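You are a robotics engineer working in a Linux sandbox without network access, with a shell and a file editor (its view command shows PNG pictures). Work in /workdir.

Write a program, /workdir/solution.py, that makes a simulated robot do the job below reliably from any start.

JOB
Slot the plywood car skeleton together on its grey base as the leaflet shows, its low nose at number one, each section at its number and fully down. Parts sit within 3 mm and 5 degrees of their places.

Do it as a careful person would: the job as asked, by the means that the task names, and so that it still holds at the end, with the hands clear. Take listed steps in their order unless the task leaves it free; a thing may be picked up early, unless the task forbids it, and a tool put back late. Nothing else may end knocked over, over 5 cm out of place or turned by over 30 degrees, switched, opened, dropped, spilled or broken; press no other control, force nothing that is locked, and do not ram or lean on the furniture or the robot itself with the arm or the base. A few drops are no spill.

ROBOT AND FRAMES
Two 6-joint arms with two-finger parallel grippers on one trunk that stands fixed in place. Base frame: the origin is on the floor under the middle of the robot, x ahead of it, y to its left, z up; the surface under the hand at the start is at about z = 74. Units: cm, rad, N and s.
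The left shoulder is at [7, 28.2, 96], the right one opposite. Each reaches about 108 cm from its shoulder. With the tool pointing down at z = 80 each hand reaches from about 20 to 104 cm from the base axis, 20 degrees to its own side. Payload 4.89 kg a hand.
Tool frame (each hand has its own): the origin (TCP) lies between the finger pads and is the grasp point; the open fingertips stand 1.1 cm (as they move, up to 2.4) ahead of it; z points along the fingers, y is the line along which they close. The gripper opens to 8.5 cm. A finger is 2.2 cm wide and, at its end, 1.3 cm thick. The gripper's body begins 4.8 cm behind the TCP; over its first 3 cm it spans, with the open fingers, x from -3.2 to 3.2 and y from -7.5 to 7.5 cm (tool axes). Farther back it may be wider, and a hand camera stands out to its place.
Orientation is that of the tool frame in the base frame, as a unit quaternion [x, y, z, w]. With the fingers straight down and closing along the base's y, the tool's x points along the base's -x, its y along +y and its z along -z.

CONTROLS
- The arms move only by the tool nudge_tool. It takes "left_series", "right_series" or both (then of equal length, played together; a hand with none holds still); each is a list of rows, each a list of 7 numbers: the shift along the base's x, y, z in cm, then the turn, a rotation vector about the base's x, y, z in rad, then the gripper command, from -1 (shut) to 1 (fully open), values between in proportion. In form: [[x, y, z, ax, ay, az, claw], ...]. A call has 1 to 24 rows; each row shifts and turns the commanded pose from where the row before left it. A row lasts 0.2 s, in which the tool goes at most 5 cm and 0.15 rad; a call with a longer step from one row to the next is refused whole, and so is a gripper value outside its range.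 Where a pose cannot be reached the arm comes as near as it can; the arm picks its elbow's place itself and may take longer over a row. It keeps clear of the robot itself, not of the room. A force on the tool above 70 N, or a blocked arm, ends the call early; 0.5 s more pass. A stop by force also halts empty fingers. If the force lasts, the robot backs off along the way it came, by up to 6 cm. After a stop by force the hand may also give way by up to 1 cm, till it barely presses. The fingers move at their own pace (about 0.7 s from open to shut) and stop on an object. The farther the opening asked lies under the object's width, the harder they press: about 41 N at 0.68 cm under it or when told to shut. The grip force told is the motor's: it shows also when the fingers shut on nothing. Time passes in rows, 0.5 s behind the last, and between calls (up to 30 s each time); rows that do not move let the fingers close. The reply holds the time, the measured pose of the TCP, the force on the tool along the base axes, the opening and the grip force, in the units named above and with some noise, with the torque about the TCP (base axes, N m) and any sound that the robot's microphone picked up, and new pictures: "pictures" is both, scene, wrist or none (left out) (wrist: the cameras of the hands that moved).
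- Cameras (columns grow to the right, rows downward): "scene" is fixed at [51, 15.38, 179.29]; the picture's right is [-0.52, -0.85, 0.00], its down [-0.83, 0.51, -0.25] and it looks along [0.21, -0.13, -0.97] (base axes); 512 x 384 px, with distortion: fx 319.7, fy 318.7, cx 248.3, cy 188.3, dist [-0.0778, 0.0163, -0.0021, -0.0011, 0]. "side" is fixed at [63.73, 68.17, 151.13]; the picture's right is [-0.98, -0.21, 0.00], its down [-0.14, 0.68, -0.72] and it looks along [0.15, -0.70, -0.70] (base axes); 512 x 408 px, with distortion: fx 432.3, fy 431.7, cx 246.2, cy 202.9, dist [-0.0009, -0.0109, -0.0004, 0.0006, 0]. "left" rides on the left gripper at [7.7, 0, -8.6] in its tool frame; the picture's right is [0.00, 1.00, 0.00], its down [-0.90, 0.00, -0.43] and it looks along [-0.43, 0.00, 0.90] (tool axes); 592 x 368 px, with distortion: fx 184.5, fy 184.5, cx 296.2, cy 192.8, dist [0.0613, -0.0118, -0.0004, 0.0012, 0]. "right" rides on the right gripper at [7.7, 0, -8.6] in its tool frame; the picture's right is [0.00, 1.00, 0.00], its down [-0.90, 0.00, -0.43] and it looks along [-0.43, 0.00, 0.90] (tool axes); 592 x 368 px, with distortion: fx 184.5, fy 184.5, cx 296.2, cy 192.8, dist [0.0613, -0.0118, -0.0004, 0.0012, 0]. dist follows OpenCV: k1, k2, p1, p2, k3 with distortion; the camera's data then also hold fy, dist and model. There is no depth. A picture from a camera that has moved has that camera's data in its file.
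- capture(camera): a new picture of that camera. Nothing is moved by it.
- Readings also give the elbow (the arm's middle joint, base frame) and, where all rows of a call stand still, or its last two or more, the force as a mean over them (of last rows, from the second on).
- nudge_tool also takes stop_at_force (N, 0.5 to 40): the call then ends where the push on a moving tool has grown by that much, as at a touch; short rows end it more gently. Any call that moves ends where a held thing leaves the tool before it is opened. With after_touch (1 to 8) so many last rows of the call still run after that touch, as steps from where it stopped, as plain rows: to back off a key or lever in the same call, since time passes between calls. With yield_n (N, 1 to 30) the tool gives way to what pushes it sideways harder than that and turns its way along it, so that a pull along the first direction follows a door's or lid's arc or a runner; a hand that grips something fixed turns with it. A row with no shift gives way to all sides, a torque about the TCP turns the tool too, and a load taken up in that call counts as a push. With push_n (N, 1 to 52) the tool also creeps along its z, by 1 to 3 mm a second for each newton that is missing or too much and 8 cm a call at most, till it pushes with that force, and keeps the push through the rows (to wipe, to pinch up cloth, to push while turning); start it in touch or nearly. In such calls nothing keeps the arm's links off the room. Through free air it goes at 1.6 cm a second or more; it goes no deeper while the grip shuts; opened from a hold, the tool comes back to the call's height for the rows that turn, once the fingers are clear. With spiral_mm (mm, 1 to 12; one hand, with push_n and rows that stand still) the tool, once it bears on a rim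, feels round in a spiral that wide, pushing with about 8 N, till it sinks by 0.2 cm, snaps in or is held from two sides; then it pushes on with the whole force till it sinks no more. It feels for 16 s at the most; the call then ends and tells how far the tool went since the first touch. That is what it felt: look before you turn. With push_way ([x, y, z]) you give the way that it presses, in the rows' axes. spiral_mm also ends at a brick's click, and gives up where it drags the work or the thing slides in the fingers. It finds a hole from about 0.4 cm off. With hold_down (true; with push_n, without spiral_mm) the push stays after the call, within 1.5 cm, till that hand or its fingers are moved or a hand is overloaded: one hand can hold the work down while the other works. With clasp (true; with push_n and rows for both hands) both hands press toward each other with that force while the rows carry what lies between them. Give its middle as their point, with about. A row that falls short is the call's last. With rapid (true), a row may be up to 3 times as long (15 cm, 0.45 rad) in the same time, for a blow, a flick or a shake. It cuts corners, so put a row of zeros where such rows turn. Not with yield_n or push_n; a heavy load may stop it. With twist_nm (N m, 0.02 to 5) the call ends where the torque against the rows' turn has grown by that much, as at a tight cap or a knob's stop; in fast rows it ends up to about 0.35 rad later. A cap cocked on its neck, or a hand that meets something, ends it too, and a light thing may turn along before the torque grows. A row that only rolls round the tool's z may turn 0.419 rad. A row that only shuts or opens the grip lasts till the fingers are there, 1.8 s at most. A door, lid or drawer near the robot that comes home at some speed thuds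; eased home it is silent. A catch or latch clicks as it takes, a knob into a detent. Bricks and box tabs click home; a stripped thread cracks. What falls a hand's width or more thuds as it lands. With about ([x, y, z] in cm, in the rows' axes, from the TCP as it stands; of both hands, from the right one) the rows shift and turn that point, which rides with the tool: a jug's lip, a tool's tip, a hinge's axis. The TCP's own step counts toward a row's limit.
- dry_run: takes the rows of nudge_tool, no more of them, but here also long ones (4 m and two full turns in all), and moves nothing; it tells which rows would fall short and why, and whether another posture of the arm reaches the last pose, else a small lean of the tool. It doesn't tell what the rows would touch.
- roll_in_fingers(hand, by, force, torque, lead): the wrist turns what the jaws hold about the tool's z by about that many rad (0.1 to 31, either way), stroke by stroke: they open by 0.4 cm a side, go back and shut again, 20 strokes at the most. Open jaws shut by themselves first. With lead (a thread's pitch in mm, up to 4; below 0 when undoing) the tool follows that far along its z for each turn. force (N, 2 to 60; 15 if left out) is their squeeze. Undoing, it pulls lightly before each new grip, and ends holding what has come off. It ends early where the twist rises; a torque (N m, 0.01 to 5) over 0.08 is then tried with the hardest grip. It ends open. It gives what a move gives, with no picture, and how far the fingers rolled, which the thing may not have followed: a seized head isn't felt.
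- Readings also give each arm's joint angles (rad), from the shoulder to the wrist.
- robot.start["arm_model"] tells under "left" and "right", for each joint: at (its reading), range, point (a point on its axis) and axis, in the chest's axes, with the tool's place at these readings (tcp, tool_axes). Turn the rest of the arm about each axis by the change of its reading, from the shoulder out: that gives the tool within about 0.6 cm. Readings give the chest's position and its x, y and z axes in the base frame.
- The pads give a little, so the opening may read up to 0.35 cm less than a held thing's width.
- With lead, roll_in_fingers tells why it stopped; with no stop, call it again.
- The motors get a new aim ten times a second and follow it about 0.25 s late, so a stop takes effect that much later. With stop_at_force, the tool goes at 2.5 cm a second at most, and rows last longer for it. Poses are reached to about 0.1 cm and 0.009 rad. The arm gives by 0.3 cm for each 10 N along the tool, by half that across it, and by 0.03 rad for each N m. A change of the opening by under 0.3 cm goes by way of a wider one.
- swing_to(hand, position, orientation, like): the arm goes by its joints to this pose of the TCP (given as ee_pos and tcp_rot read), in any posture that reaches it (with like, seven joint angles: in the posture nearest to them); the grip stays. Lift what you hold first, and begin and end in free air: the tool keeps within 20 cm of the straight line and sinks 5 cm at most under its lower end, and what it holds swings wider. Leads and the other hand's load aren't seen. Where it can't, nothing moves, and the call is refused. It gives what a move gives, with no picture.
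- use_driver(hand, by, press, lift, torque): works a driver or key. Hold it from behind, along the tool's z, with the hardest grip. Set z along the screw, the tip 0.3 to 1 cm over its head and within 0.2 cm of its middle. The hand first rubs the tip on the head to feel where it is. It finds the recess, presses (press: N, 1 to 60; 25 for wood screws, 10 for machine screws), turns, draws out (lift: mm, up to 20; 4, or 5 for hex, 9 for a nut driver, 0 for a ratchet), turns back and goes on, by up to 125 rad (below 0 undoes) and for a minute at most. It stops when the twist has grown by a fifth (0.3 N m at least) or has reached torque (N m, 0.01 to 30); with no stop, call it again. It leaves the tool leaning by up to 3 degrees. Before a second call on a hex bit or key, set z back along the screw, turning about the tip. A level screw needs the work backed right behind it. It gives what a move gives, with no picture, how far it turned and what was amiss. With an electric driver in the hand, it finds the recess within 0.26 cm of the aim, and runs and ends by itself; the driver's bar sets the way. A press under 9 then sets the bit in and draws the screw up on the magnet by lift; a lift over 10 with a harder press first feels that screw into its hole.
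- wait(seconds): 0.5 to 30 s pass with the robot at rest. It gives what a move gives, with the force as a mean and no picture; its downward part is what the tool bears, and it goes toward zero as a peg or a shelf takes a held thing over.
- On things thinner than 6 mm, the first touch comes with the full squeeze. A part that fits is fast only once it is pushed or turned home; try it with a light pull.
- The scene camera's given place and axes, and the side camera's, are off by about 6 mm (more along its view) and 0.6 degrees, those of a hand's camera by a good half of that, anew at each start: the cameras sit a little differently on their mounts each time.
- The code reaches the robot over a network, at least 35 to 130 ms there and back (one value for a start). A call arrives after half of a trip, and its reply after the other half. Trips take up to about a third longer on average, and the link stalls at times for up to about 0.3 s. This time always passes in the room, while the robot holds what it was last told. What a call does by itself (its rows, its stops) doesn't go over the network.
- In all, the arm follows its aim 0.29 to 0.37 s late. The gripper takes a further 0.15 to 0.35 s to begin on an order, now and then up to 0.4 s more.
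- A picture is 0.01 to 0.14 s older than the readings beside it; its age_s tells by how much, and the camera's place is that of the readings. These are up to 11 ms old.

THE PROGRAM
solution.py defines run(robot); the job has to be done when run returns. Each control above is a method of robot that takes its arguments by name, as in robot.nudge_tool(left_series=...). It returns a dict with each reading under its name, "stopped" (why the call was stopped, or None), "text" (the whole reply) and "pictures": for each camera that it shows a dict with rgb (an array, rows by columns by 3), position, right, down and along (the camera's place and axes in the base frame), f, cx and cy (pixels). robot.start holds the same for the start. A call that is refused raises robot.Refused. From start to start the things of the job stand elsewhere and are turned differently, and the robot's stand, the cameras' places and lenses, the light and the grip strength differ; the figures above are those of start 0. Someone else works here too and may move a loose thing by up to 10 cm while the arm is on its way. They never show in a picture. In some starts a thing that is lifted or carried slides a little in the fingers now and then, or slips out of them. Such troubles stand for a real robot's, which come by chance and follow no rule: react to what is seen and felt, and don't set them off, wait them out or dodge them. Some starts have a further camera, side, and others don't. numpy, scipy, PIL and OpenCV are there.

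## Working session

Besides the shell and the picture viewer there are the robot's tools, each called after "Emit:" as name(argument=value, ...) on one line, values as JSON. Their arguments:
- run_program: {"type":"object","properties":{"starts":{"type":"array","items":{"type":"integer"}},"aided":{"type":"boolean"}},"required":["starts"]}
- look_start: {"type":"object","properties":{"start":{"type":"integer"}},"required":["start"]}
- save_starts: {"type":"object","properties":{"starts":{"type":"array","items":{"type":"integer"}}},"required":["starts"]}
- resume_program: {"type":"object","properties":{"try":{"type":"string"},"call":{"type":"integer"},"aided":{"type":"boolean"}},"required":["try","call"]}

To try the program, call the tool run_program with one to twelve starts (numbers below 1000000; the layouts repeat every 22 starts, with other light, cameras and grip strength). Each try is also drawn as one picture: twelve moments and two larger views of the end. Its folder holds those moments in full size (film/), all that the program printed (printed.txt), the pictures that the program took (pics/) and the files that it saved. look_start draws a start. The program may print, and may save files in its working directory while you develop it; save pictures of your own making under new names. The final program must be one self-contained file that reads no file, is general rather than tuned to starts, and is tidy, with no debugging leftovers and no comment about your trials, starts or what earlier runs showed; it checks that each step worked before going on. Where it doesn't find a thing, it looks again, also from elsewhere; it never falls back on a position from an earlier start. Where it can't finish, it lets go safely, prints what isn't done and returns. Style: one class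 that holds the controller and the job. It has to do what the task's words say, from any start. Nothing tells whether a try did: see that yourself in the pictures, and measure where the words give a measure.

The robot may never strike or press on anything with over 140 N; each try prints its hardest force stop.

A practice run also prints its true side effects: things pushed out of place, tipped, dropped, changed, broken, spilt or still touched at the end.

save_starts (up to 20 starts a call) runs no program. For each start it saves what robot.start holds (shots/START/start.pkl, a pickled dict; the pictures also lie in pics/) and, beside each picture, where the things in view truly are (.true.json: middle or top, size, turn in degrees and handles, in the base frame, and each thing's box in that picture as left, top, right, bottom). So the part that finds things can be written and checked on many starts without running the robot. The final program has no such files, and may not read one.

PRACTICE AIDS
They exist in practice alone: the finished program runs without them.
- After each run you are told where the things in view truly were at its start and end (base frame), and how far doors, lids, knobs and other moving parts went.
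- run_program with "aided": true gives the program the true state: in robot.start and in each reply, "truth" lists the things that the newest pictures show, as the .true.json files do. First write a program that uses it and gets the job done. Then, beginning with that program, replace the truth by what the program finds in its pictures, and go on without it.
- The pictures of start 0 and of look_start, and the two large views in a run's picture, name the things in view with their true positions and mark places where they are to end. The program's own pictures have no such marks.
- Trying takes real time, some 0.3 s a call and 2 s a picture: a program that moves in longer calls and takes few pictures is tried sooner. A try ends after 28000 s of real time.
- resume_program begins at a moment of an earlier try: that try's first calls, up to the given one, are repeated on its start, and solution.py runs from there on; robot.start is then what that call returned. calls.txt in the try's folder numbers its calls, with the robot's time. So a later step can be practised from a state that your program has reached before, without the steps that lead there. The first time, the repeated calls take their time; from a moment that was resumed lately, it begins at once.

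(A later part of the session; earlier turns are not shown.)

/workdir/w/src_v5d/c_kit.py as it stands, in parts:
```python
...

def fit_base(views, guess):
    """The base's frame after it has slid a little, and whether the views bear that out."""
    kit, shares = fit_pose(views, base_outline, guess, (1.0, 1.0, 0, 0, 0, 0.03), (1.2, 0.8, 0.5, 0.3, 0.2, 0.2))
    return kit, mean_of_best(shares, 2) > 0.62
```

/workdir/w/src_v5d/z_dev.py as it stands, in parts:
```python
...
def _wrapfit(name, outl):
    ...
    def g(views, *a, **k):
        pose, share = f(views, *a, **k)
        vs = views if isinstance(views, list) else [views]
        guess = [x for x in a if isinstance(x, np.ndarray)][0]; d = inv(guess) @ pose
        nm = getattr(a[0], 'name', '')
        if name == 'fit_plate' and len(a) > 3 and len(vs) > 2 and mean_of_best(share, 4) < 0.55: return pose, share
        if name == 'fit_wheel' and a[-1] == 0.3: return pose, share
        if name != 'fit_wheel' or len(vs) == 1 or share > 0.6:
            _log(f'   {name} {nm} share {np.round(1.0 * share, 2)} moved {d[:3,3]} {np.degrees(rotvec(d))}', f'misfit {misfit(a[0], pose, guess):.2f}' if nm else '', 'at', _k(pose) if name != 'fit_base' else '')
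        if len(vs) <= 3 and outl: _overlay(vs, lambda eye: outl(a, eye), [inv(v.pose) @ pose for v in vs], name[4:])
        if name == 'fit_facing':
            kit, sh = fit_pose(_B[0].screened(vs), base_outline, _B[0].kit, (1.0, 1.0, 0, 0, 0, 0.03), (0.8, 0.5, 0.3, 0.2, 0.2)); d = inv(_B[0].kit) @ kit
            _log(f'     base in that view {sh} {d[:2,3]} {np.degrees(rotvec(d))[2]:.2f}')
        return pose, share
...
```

```bash
cd /workdir; f=runs/031_start18/log.txt; n=$(grep -n '!! place_wheel' $f | head -1 | cut -d: -f1); sed -n "$((n-22)),$((n+32))p" $f | cut -c1-175 | sed 's/{.stop_at_force.: /{/; s/stopped in row/row/' | grep -v capture
```

```text
   fit_wheel  share 0.77 moved [ 0.02  0.17 -0.52] [0.6 0.  0.7]  at [25.45  4.13  0.78] x[-0.13, -0.85, 0.51] y[-0.99, 0.15, -0.0] z[-0.08, -0.51, -0.86]
   fit_wheel  share 0.72 moved [-0.09 -0.09  0.19] [ 1.04 -0.   -0.45]  at [ -5.79 -34.83   0.84] x[-0.39, 0.4, -0.83] y[0.73, 0.69, -0.01] z[0.56, -0.61, -0.56]
   fit_wheel  share 0.73 moved [-0.09  0.07 -0.55] [ 2.   -0.   -0.61]  at [ -5.79 -34.83   0.84] x[-0.39, 0.4, -0.83] y[0.73, 0.69, -0.01] z[0.56, -0.61, -0.56]
== place_wheel the far front wheel
   plan_wheel (6s) cost=1.5 width=5.4 gape=7.2 hand=left index=7 grip [-0.    0.19  1.08] [ 0.   -0.17 -0.98]
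#107 t259 L n23 d[16.64 -4.08 -1.29] r2.651 g7.2  -> [  7.91 -13.09  16.1 ] F[0.9, 0.6, 0.0] T[-0.03, 0.01, -0.02] o7.19 0.0N
#108 t261 L n6 d[ 3.69 -0.89 -0.6 ] r0.606 g7.2  -> [ 11.47 -14.08  15.44] F[-0.1, 0.3, 0.4] T[0.0, 0.02, -0.02] o7.19 0.2N
   fit_wheel  share 0.6 moved [ 0.02  0.03 -0.  ] [0.1 0.  0.4]  at [ 11.75 -13.98   1.6 ] x[0.1, 1.0, 0.0] y[-1.0, 0.1, 0.02] z[0.01, -0.0, 1.0]
#110 t262 L n2 d[0.1  0.12 0.06] r0.013 g7.2  -> [ 11.63 -13.92  15.52] F[-0.6, -0.2, -0.7] T[-0.01, 0.0, -0.02] o7.19 0.2N
#111 t266 L n16 d[-0.06 -0.03 -7.83] r0.000 g7.2 {5} -> [ 11.65 -14.01   7.67] F[0.4, 0.7, 0.2] T[-0.02, -0.03, -0.04] o7.19 0.0N
   fit_wheel  share 0.76 moved [-0.01 -0.01 -0.  ] [-0.16  0.   -0.28]  at [ 11.76 -13.99   1.6 ] x[0.1, 0.99, 0.0] y[-0.99, 0.1, 0.01] z[0.01, -0.0, 1.0]
#113 t268 L n5 d[-0.07  0.05 -2.18] r0.000 g7.2 {5} -> [ 11.59 -13.96   5.44] F[0.4, -0.5, 0.6] T[0.03, 0.0, 0.01] o7.19 0.2N
#114 t270 L n6 d[-0.01 -0.   -2.75] r0.000 g7.2 {5} -> [ 11.73 -13.96   2.73] F[0.5, -0.8, 0.8] T[0.01, 0.01, -0.01] o7.19 0.0N
#115 t272 L n1 d[0. 0. 0.] r0.000 g4.6  -> [ 11.72 -13.97   2.74] F[0.03, 0.01, 0.32] T[0.03, -0.01, -0.01] o5.35 25.4N
#116 t274 L n6 d[0.  0.  2.8] r0.000 g4.6 {15} -> [ 11.64 -13.91   5.53] F[0.5, 0.3, -0.3] T[-0.04, -0.01, 0.01] o5.35 25.7N
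#117 t281 L n12 d[-2.38 -7.25  4.54] r0.000 g4.6 {5} -> [  9.12 -21.1   10.11] F[-0.3, -1.0, 0.1] T[0.0, -0.03, 0.0] o5.35 25.6N
#118 t288 L n23 d[-3.42  2.04  0.  ] r1.894 g4.6 {5} -> [  5.85 -19.15  10.04] F[-0.3, 0.5, -1.0] T[0.0, 0.0, -0.03] o5.35 25.7N
#119 t298 L n23 d[ 1.61  9.9  -1.13] r1.357 g4.6 {5} -> [ 7.46 -9.28  8.96] F[0.0, -0.2, -1.6] T[0.01, 0.0, 0.03] o5.35 26.0N
#120 t307 L n12 d[ 0.   19.78 -2.32] r0.005 g4.6 {5} -> [ 7.48 10.52  6.65] F[0.6, -0.6, -0.5] T[-0.03, 0.01, 0.01] o5.35 25.1N
#121 t309 L n4 d[-0.02 -0.01 -1.61] r0.000 g4.6 {5} -> [ 7.39 10.59  5.49] F[-0.6, -0.9, 0.1] T[0.01, -0.03, -0.01] o5.35 25.5N row 4 (left hand): 
!! place_wheel RuntimeError('it met something on its way down')
== place_wheel the far front wheel
   fit_wheel  share 0.46 moved [-0.14  0.42 -1.19] [-0.15 -0.    4.43]  at [ 7.75 10.71  3.16] x[0.08, -1.0, 0.0] y[1.0, 0.08, -0.01] z[0.01, 0.0, 1.0]
#123 t311 L n4 d[ 0.06 -0.09  1.15] r0.006 g4.6 {5} -> [ 7.49 10.49  6.64] F[-0.5, 0.4, -0.8] T[0.0, -0.01, -0.04] o5.35 25.5N
#124 t313 L n4 d[-0.03  0.01 -1.6 ] r0.000 g4.6 {5} -> [ 7.42 10.44  5.48] F[-0.1, -0.7, 1.8] T[0.0, -0.01, -0.02] o5.35 26.4N row 4 (left hand): t
!! place_wheel RuntimeError('it met something on its way down')
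== place_wheel the far front wheel
   fit_wheel  share 0.48 moved [-0.1   0.47 -1.28] [-0.13  0.    2.85]  at [ 7.83 10.55  3.06] x[0.06, -1.0, -0.0] y[1.0, 0.06, -0.0] z[0.0, -0.0, 1.0]
#126 t315 L n4 d[0.03 0.06 1.16] r0.007 g4.6 {5} -> [ 7.47 10.5   6.67] F[-0.8, 0.0, -0.3] T[0.0, 0.01, -0.01] o5.35 25.5N
#127 t316 L n4 d[-0.02 -0.   -1.63] r0.000 g4.6 {5} -> [ 7.39 10.56  5.47] F[0.6, -0.1, 1.2] T[-0.02, 0.0, 0.0] o5.35 25.7N row 4 (left hand): the 
!! place_wheel RuntimeError('it met something on its way down')
== put_back
#128 t325 L n23 d[2.52 0.15 1.85] r1.899 g4.6 {5} -> [ 9.96 10.63  7.38] F[-0.7, 0.9, -0.4] T[0.01, 0.01, 0.03] o5.35 25.8N
#129 t334 L n23 d[  1.75 -13.81  -1.67] r1.297 g4.6 {5} -> [11.76 -3.21  5.71] F[-0.1, -0.5, -1.3] T[0.02, -0.01, -0.03] o5.35 25.2N
#130 t339 L n7 d[ -0.04 -10.77  -1.27] r0.061 g4.6 {5} -> [ 11.66 -13.81   4.35] F[0.2, -0.1, 0.0] T[-0.03, -0.01, 0.0] o5.26 23.4N
#131 t340 L n1 d[ 0.06 -0.17 -0.01] r0.000 g4.6 {5} -> [ 11.72 -14.01   4.33] F[0.3, 0.8, -0.7] T[-0.01, -0.03, 0.01] o5.26 23.0N
#132 t342 L n4 d[-0.    0.03 -1.59] r0.000 g4.6 {5} -> [ 11.73 -14.01   4.  ] F[0.2, -0.2, 1.4] T[-0.02, -0.02, 0.0] o5.26 23.4N row 3 (left hand):
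#133 t343 L n1 d[0. 0. 0.] r0.000 g6.5  -> [ 11.72 -14.01   4.  ] F[-0.18, 0.0, 0.15] T[0.02, 0.0, 0.01] o6.46 0.1N
#134 t344 L n2 d[0.  0.  2.8] r0.000 g6.5  -> [ 11.73 -14.02   6.66] F[-0.1, 0.4, 0.0] T[0.01, 0.0, -0.02] o6.46 0.1N
== inspect
#135 t346 L n5 d[0.   0.   9.05] r0.000 g6.5  -> [ 11.72 -13.92  15.71] F[-0.6, 0.0, 0.3] T[0.0, -0.01, 0.02] o6.46 0.0N
#136 t351 L n23 d[ 1.75 21.04  2.37] r2.855 g8.5  -> [13.5   6.98 18.32] F[0.1, 1.5, 1.3] T[0.02, -0.02, 0.01] o8.55 0.0N
#137 t353 L n4 d[0.2  3.02 0.08] r0.388 g8.5  -> [13.77  9.97 18.41] F[0.1, 0.8, 0.3] T[0.0, -0.01, 0.0] o8.55 0.1N
#139 t358 L n19 d[ 0.28  3.13 -3.55] r2.263 g8.5  -> [14.12 13.04 14.73] F[-0.2, -1.1, 0.2] T[-0.04, 0.0, -0.02] o8.55 0.1N
#141 t363 L n23 d[-22.89 -22.03   2.64] r2.310 g8.5  -> [-8.91 -8.91 17.26] F[0.5, -0.7, 1.1] T[-0.01, -0.01, -0.01] o8.55 0.0N
#143 t366 L n14 d[-11.04  49.44   8.78] r0.610 g8.5  -> [-19.8   40.58  26.26] F[0.0, 0.6, -0.2] T[0.03, 0.04, 0.01] o8.55 0.1N
#144 t370 R n16 d[11.04 60.43 -8.79] r0.610 g8.5  -> [-8.72  8.95 17.28] F[0.0, 0.6, -0.6] T[0.04, 0.0, 0.02] o8.55 0.0N
```

```bash
cd /workdir; cat > w/ex.py <<'E'
import sys,re,glob
# ex.py pattern before run_start... : compact context before errors
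pat=sys.argv[1]; nb=int(sys.argv[2]); mx=int(sys.argv[3])
for r in sys.argv[4:]:
    L=open(f'/workdir/runs/{r}/log.txt').read().split('\n'); c=0
    for i,l in enumerate(L):
        if l.startswith('!! place') and pat in l:
            c+=1
            if c>mx: break
            print('--',r,i)
            K=[x for x in L[max(0,i-nb*3):i] if 'capture' not in x and 'base in that' not in x and 'fit_base' not in x and not x.startswith('!!')][-nb:]
            for x in K:
                x=re.sub(r"\{'stop_at_force': (\d+)\}",r'{\1}',x); x=re.sub(r' T\[.*?\]','',x); x=re.sub(r' at \[.*','',x); x=re.sub(r'stopped in row.*','STOP',x); x=re.sub(r' +',' ',x); x=re.sub(r' t\d+ ',' ',x)
                print('  ',x[:125])
E
python3 w/ex.py 'other hand' 6 1 030_start2 030_start4 030_start6 030_start8 031_start14 031_start15 031_start16 031_start1
```

```text
-- 030_start2 561
   #304 L n23 d[-13.12 -3.33 24.56] r0.980 g0.0 {5} -> [-4.84 30.08 30.13] F[-0.9, 0.4, 0.3] o0.39 26.1N
   #305 L n21 d[ -5.11 -26.98 5.88] r0.376 g0.0 {5} -> [-9.76 2.99 35.93] F[-0.6, 0.5, 0.6] o0.39 25.6N
   #306 R n19 d[11.91 35.69 12.04] r1.748 g2.6 -> [ -8.09 -10.83 37.93] F[0.4, -0.5, -0.1] o2.62 0.1N
    fit_plate section 2 share [0.38 0.4 ] moved [ 0.63 -0.34 0.68] [-1.26 -7.69 -2.5 ] misfit 0.90
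   #309 R n6 d[-0.87 2.66 -3.69] r0.144 g2.6 -> [-8.99 -8.21 34.28] F[-0.1, -0.2, 0.7] o2.62 0.1N
   #310 R n7 d[ 1.64 -7.37 4.89] r0.000 g2.6 -> [ -7.43 -15.65 39.09] F[0.0, 0.6, 0.6] o2.62 0.0N
-- 030_start4 1403
    fit_plate section 6 share [0.56 0.51] moved [-0.11 0. -0.13] [-0.32 -1.09 -0.02] misfit 0.24
   #765 R n2 d[ 0.04 -0.37 -0.29] r0.019 g2.6 -> [ -9.14 -18.41 36.53] F[0.7, -0.2, 0.7] o2.56 0.0N
   #766 R n9 d[-0.1 2.39 -3.21] r0.000 g2.6 {5} -> [ -9.23 -16.07 33.33] F[-1.0, -0.3, -0.6] o2.56 0.1N
   #767 R n1 d[0. 0. 0.] r0.000 g0.0 -> [ -9.29 -16.06 33.3 ] F[-0.01, 0.13, -0.06] o0.0 27.5N
   #768 R n1 d[0. 0. 0.] r0.000 g2.6 -> [ -9.29 -16.06 33.3 ] F[0.1, -0.21, 0.0] o2.6 0.0N
   #769 R n6 d[ 0.26 -5.39 7.2 ] r0.000 g2.6 -> [ -9. -21.46 40.48] F[-0.3, -0.5, -0.3] o2.6 0.0N
-- 030_start6 2302
   #1017 L n23 d[-6.42 -0.25 24.9 ] r1.310 g0.0 {5} -> [-11.39 30.17 31.27] F[-0.2, 0.4, -0.6] o0.4 35.2N
   #1018 L n16 d[ 0.02 -29.44 0.1 ] r0.008 g0.0 {5} -> [-11.43 0.72 31.41] F[0.1, -0.1, -0.5] o0.4 34.8N
   #1019 R n21 d[13.41 32.25 14.75] r1.896 g2.6 -> [ -6.75 -19.27 40.93] F[-0.6, 1.1, 0.0] o2.53 0.0N
    fit_plate section 7 share [0.33 0.31] moved [-0.72 0.53 1.43] [ 4.36 7.7 -2.05] misfit 1.52
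   #1022 R n7 d[-0.58 4.35 -2.16] r0.167 g2.6 -> [ -7.34 -14.92 38.75] F[0.8, 0.7, -0.5] o2.53 0.1N
   #1023 R n7 d[ 2.72 -6.91 5.09] r0.000 g2.6 -> [ -4.6 -21.85 43.88] F[-0.7, -0.2, 0.5] o2.53 0.0N
-- 030_start8 1622
   #848 L n23 d[-6.4 -4.89 26.35] r1.440 g0.0 {5} -> [-11.44 29.31 31.28] F[0.2, 0.2, -0.3] o0.42 20.4N
   #849 L n11 d[ 0.01 -18.62 0.14] r0.002 g0.0 {5} -> [-11.51 10.66 31.51] F[-0.2, 0.2, -0.3] o0.42 19.8N
   #850 R n21 d[13.47 32.05 14.78] r1.900 g2.6 -> [-6.81 -9.56 40.78] F[-0.3, 0.7, -0.5] o2.57 0.1N
    fit_plate section 7 share [0.39 0.3 ] moved [-0.35 -0.1 -0.29] [-1.15 15.86 -3.74] misfit 1.49
   #853 R n8 d[0.19 6.55 0.51] r0.285 g2.6 -> [-6.64 -2.98 41.31] F[-0.5, 0.6, 0.4] o2.57 0.2N
   #854 R n7 d[ 2.8 -6.1 6. ] r0.000 g2.6 -> [-3.91 -9.05 47.3 ] F[0.1, -0.2, 0.5] o2.57 0.1N
-- 031_start14 1347
   #714 R n23 d[-2.16 1.64 28.74] r1.607 g0.0 {5} -> [-9.7 19.41 35.2 ] F[-0.2, 0.0, -0.3] o0.39 26.3N
   #715 R n8 d[ -0.08 -12.95 0.09] r0.048 g0.0 {5} -> [-9.86 6.44 35.34] F[0.2, -0.4, 0.2] o0.39 26.1N
   #716 L n21 d[ 9.49 -35.06 11.39] r1.887 g2.6 -> [-10.54 20.43 37.45] F[-1.5, -0.5, 1.4] o2.63 0.0N
    fit_plate section 6 share [0.3 0.33] moved [ 0.18 -0.18 2.2 ] [-2.33 -3.71 -3.06] misfit 2.22
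   #719 L n5 d[-0.66 -2.7 -2.26] r0.093 g2.6 -> [-11.24 17.85 35.29] F[-0.5, -0.1, 0.2] o2.63 0.2N
   #720 L n7 d[-0.75 7.33 5.16] r0.000 g2.6 -> [-11.99 25.35 40.35] F[0.1, 0.0, -1.0] o2.63 0.0N
-- 031_start15 1308
    fit_plate section 2 share [0.65 0.64] moved [-0.1 -0.02 0.15] [0.01 1.47 0.04] misfit 0.17
   #680 L n2 d[-0. 0.18 0.1 ] r0.029 g2.6 -> [-9.72 11.94 46.83] F[-0.3, 0.3, -0.3] o2.62 0.0N
   #681 L n9 d[-0.08 -0.54 -3.96] r0.000 g2.6 {5} -> [-9.82 11.47 42.79] F[0.6, -0.5, -0.2] o2.62 0.0N
   #682 L n1 d[0. 0. 0.] r0.000 g0.0 -> [-9.81 11.48 42.79] F[0.06, -0.14, -0.09] o0.0 16.0N
   #683 L n1 d[0. 0. 0.] r0.000 g2.6 -> [-9.81 11.48 42.79] F[0.23, -0.02, 0.38] o2.61 0.1N
   #684 L n7 d[0.17 1.23 8.91] r0.000 g2.6 -> [-9.77 12.71 51.72] F[0.0, 0.4, 0.6] o2.61 0.0N
-- 031_start16 2414
   #1207 L n23 d[-2.78 0.95 16.26] r1.095 g0.0 {5} -> [ -6.99 -11.72 27.83] F[0.9, 0.4, -0.3] o0.4 26.7N
   #1208 L n19 d[-1.13 15.81 7.22] r0.619 g0.0 {5} -> [-8.27 4.01 35.03] F[-0.1, 0.3, -0.3] o0.4 27.1N
   #1209 R n18 d[ 9.27 34.57 13.45] r1.648 g2.6 -> [ -9.01 -12.57 39.48] F[-0.3, 1.0, 0.6] o2.63 0.1N
    fit_plate section 7 share [0.27 0.4 ] moved [ 2.86 0.17 -4.89] [ 1.02 22.3 2.67] misfit 6.79
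   #1212 R n14 d[ 0.97 11.86 -4.65] r0.387 g2.6 -> [-8.14 -0.74 34.75] F[0.4, -0.5, -0.2] o2.63 0.0N
   #1213 R n7 d[ 0.09 -3.27 8.39] r0.000 g2.6 -> [-8. -4.04 43.22] F[0.2, 0.2, 0.3] o2.63 0.0N
-- 031_start1 793
   #398 L n8 d[ 3.47 -4.91 -0.23] r0.163 g2.6 -> [-18.45 10.25 33.65] F[-0.9, -0.8, -0.1] o2.61 0.0N
   #399 L n1 d[ 0.24 0.32 -0.03] r0.000 g2.6 {5} -> [-18.16 10.57 33.67] F[0.2, 0.4, 0.2] o2.61 0.1N
   #400 L n1 d[0. 0. 0.] r0.000 g2.6 {5} -> [-18.17 10.57 33.67] F[-0.03, -0.12, -0.26] o2.61 0.0N
    fit_plate section 1 share [0.32 0.28] moved [-0.49 0.04 0.08] [ 1.25 -1.11 -3.05] misfit 0.59
   #403 L n3 d[-0.31 -0.13 -0.69] r0.056 g2.6 -> [-18.5 10.47 32.92] F[-0.2, -0.3, 0.6] o2.61 0.0N
   #404 L n6 d[-4.63 7.67 -0.88] r0.000 g2.6 -> [-22.97 18.39 31.97] F[0.6, 0.1, 0.3] o2.61 0.1N
```

```bash
cd /workdir; sed -n 57,231p src/b_see.py | grep -n -A42 "^def fit_edges" | cut -d- -f2- | cut -c1-150; grep -n -A12 "^def fit_pose" src/b_see.py; for r in 030_start9 031_start14 031_start18 031_start6; do echo $r; grep -B1 'fit_base' runs/$r/log.txt | grep -o '^#[0-9]*\|share [0-9.]*' | tr '\n' ' ' | sed 's/share //g' | grep -o '#[0-9]* 0.0 [0-9.]*' | head -12 | tr '\n' ';'; echo; done
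```

```text
123:def fit_edges(views, outline, placing, spread, reaches):
    """Fits parameters so that an outline lies on the edges in the views.

    placing(params, view) is the outline's frame in that camera's, outline(eye) gives the
    edges seen from a place in that frame, spread is how far each parameter may be off.
    Returns the parameters and, for each view, the share of the shown outline that fits.
    """
    params, spread = np.zeros(len(spread)), np.asarray(spread, float)
    for reach in reaches:
        frames = [placing(params, view) for view in views]
        found = [find_edges(view, frame, outline(inv(frame)[:3, 3]), reach) for view, frame in zip(views, frames)]

        def misses(values):
            return [np.sum((pixels(view, carry(placing(values, view), edge.points)) - edge.places) * edge.normals, 1)
                    for view, edge in zip(views, found)]

        weight = np.concatenate([edge.weight for edge in found])
        scale = np.concatenate([0.25 * edge.span for edge in found])
        miss = np.concatenate(misses(params))
        slopes = np.transpose([np.concatenate(misses(params + change)) - miss
                               for change in 0.01 * np.diag(spread)]) / 0.01
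        change = np.zeros(len(spread))
        for loose in (4, 2, 1.5, 1, 1, 1):
            trust = weight / (1 + ((miss + slopes @ change) / (loose * scale)) ** 2) ** 2
            change = -np.linalg.solve((slopes.T * trust) @ slopes + np.eye(len(spread)),
                                      (slopes.T * trust) @ miss + params / spread)
        params = params + change * spread
    shares = [np.sum((edge.weight > 0.3) & (np.abs(miss) < 0.7)) / max(edge.shown.sum(), 0.3 * len(miss), 1)
              for edge, miss in zip(found, misses(params))]
    return params, np.array(shares)


def mean_of_best(shares, count):
    return np.sort(shares)[-count:].mean()


def nudged(values):
    """The pose made of three shifts and a rotation vector."""
    return shift(*values[:3]) @ twist(values[3:6])


def fit_pose(views, outline, guess, spread, reaches, height=0.0):
    """The pose near a guess that fits an outline to the views, and the share of it that fits in each.
220:def fit_pose(views, outline, guess, spread, reaches, height=0.0):
221-    """The pose near a guess that fits an outline to the views, and the share of it that fits in each.
222-
223-    spread is how far the guess may be off along and about its own axes, taken at a height over its origin.
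224-    """
225-    free = np.eye(6)[np.flatnonzero(spread)]
226-
227-    def pose(params):
228-        return guess @ shift(z=height) @ nudged(params @ free) @ shift(z=-height)
229-
230-    params, shares = fit_edges(views, outline, lambda params, view: inv(view.pose) @ pose(params), free @ spread, reaches)
231-    return pose(params), shares
030_start9
#542 0.0 0.0;#568 0.0 0.0;#594 0.0 0.0;#620 0.0 0.0;#952 0.0 0.0;#965 0.0 0.0;#993 0.0 0.0;#1009 0.0 0.0;#1023 0.0 0.0;#1068 0.0 0.0;#1087 0.0 0.0;#1106 0.0 1.0;
031_start14
#692 0.0 0.0;#705 0.0 0.0;#749 0.0 0.0;#762 0.0 0.0;#784 0.0 0.0;#797 0.0 0.0;#816 0.0 0.0;#835 0.0 0.0;#863 0.0 0.0;#882 0.0 0.0;#901 0.0 0.0;#920 0.0 0.0;
031_start18
#861 0.0 0.0;#871 0.0 0.0;#897 0.0 0.0;#907 0.0 0.0;#934 0.0 0.0;#943 0.0 0.0;#969 0.0 0.0;#979 0.0 0.0;
031_start6
#446 0.0 0.0;#540 0.0 0.0;#549 0.0 0.0;#563 0.0 0.0;#572 0.0 0.0;#586 0.0 0.0;#595 0.0 0.0;#609 0.0 0.0;#618 0.0 0.0;#632 0.0 0.0;#641 0.0 0.0;#655 0.0 0.0;
```

```bash
cd /workdir; ls src w runs | head -100; wc -l src/*; cat mk.sh mkdrop.sh
```

```text
runs:
002_start1
003_start0
004_start0
005_start0
006_start0
007_start1
007_start12
007_start14
007_start16
007_start18
007_start2
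007_start3
007_start4
007_start6
007_start8
008_start0
009_start0
009_start3
010_start0
010_start3
011_start0
011_start2
011_start4
012_start0
012_start1
012_start3
013_start10
013_start11
013_start12
013_start13
013_start14
013_start2
013_start4
013_start5
013_start6
013_start7
013_start8
013_start9
014_start15
014_start16
014_start17
014_start18
014_start19
014_start22
014_start23
014_start24
014_start25
014_start26
014_start27
014_start28
015_start0
015_start11
015_start12
015_start7
016_start11
016_start12
016_start7
017_start11
018_start0
018_start1
018_start10
018_start11
018_start12
018_start14
018_start16
018_start18
018_start3
018_start6
018_start7
018_start8
019_start0
019_start1
019_start10
019_start11
019_start2
019_start3
019_start4
019_start5
019_start6
019_start7
019_start8
019_start9
020_start12
020_start13
020_start14
020_start15
020_start16
020_start17
020_start18
020_start2
020_start3
020_start4
020_start5
020_start8
021_start1
021_start10
021_start11
021_start12
021_start14
   175 src/a_geo.py
   231 src/b_see.py
    81 src/c_kit.py
    51 src/collect.py
   136 src/d_wheel.py
   206 src/e_plate.py
   120 src/f_lost.py
   246 src/g_plan.py
   625 src/h_job.py
    99 src/z_dev.py
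    33 src/zz_drops.txt
  2003 total
#!/bin/sh
# mk.sh [final]
cd /workdir
if [ "$1" = final ]; then cat src/[a-y]_*.py > solution.py; else cat src/[a-z]_*.py > solution.py; fi
python3 -m py_compile solution.py && wc -l solution.py
#!/bin/sh
# mkdrop.sh MODE SEED
cd /workdir; ./mk.sh; printf "\n_MODE='$1'; _SEED=$2\n" >> solution.py; cat src/zz_drops.txt >> solution.py; python3 -m py_compile solution.py
```

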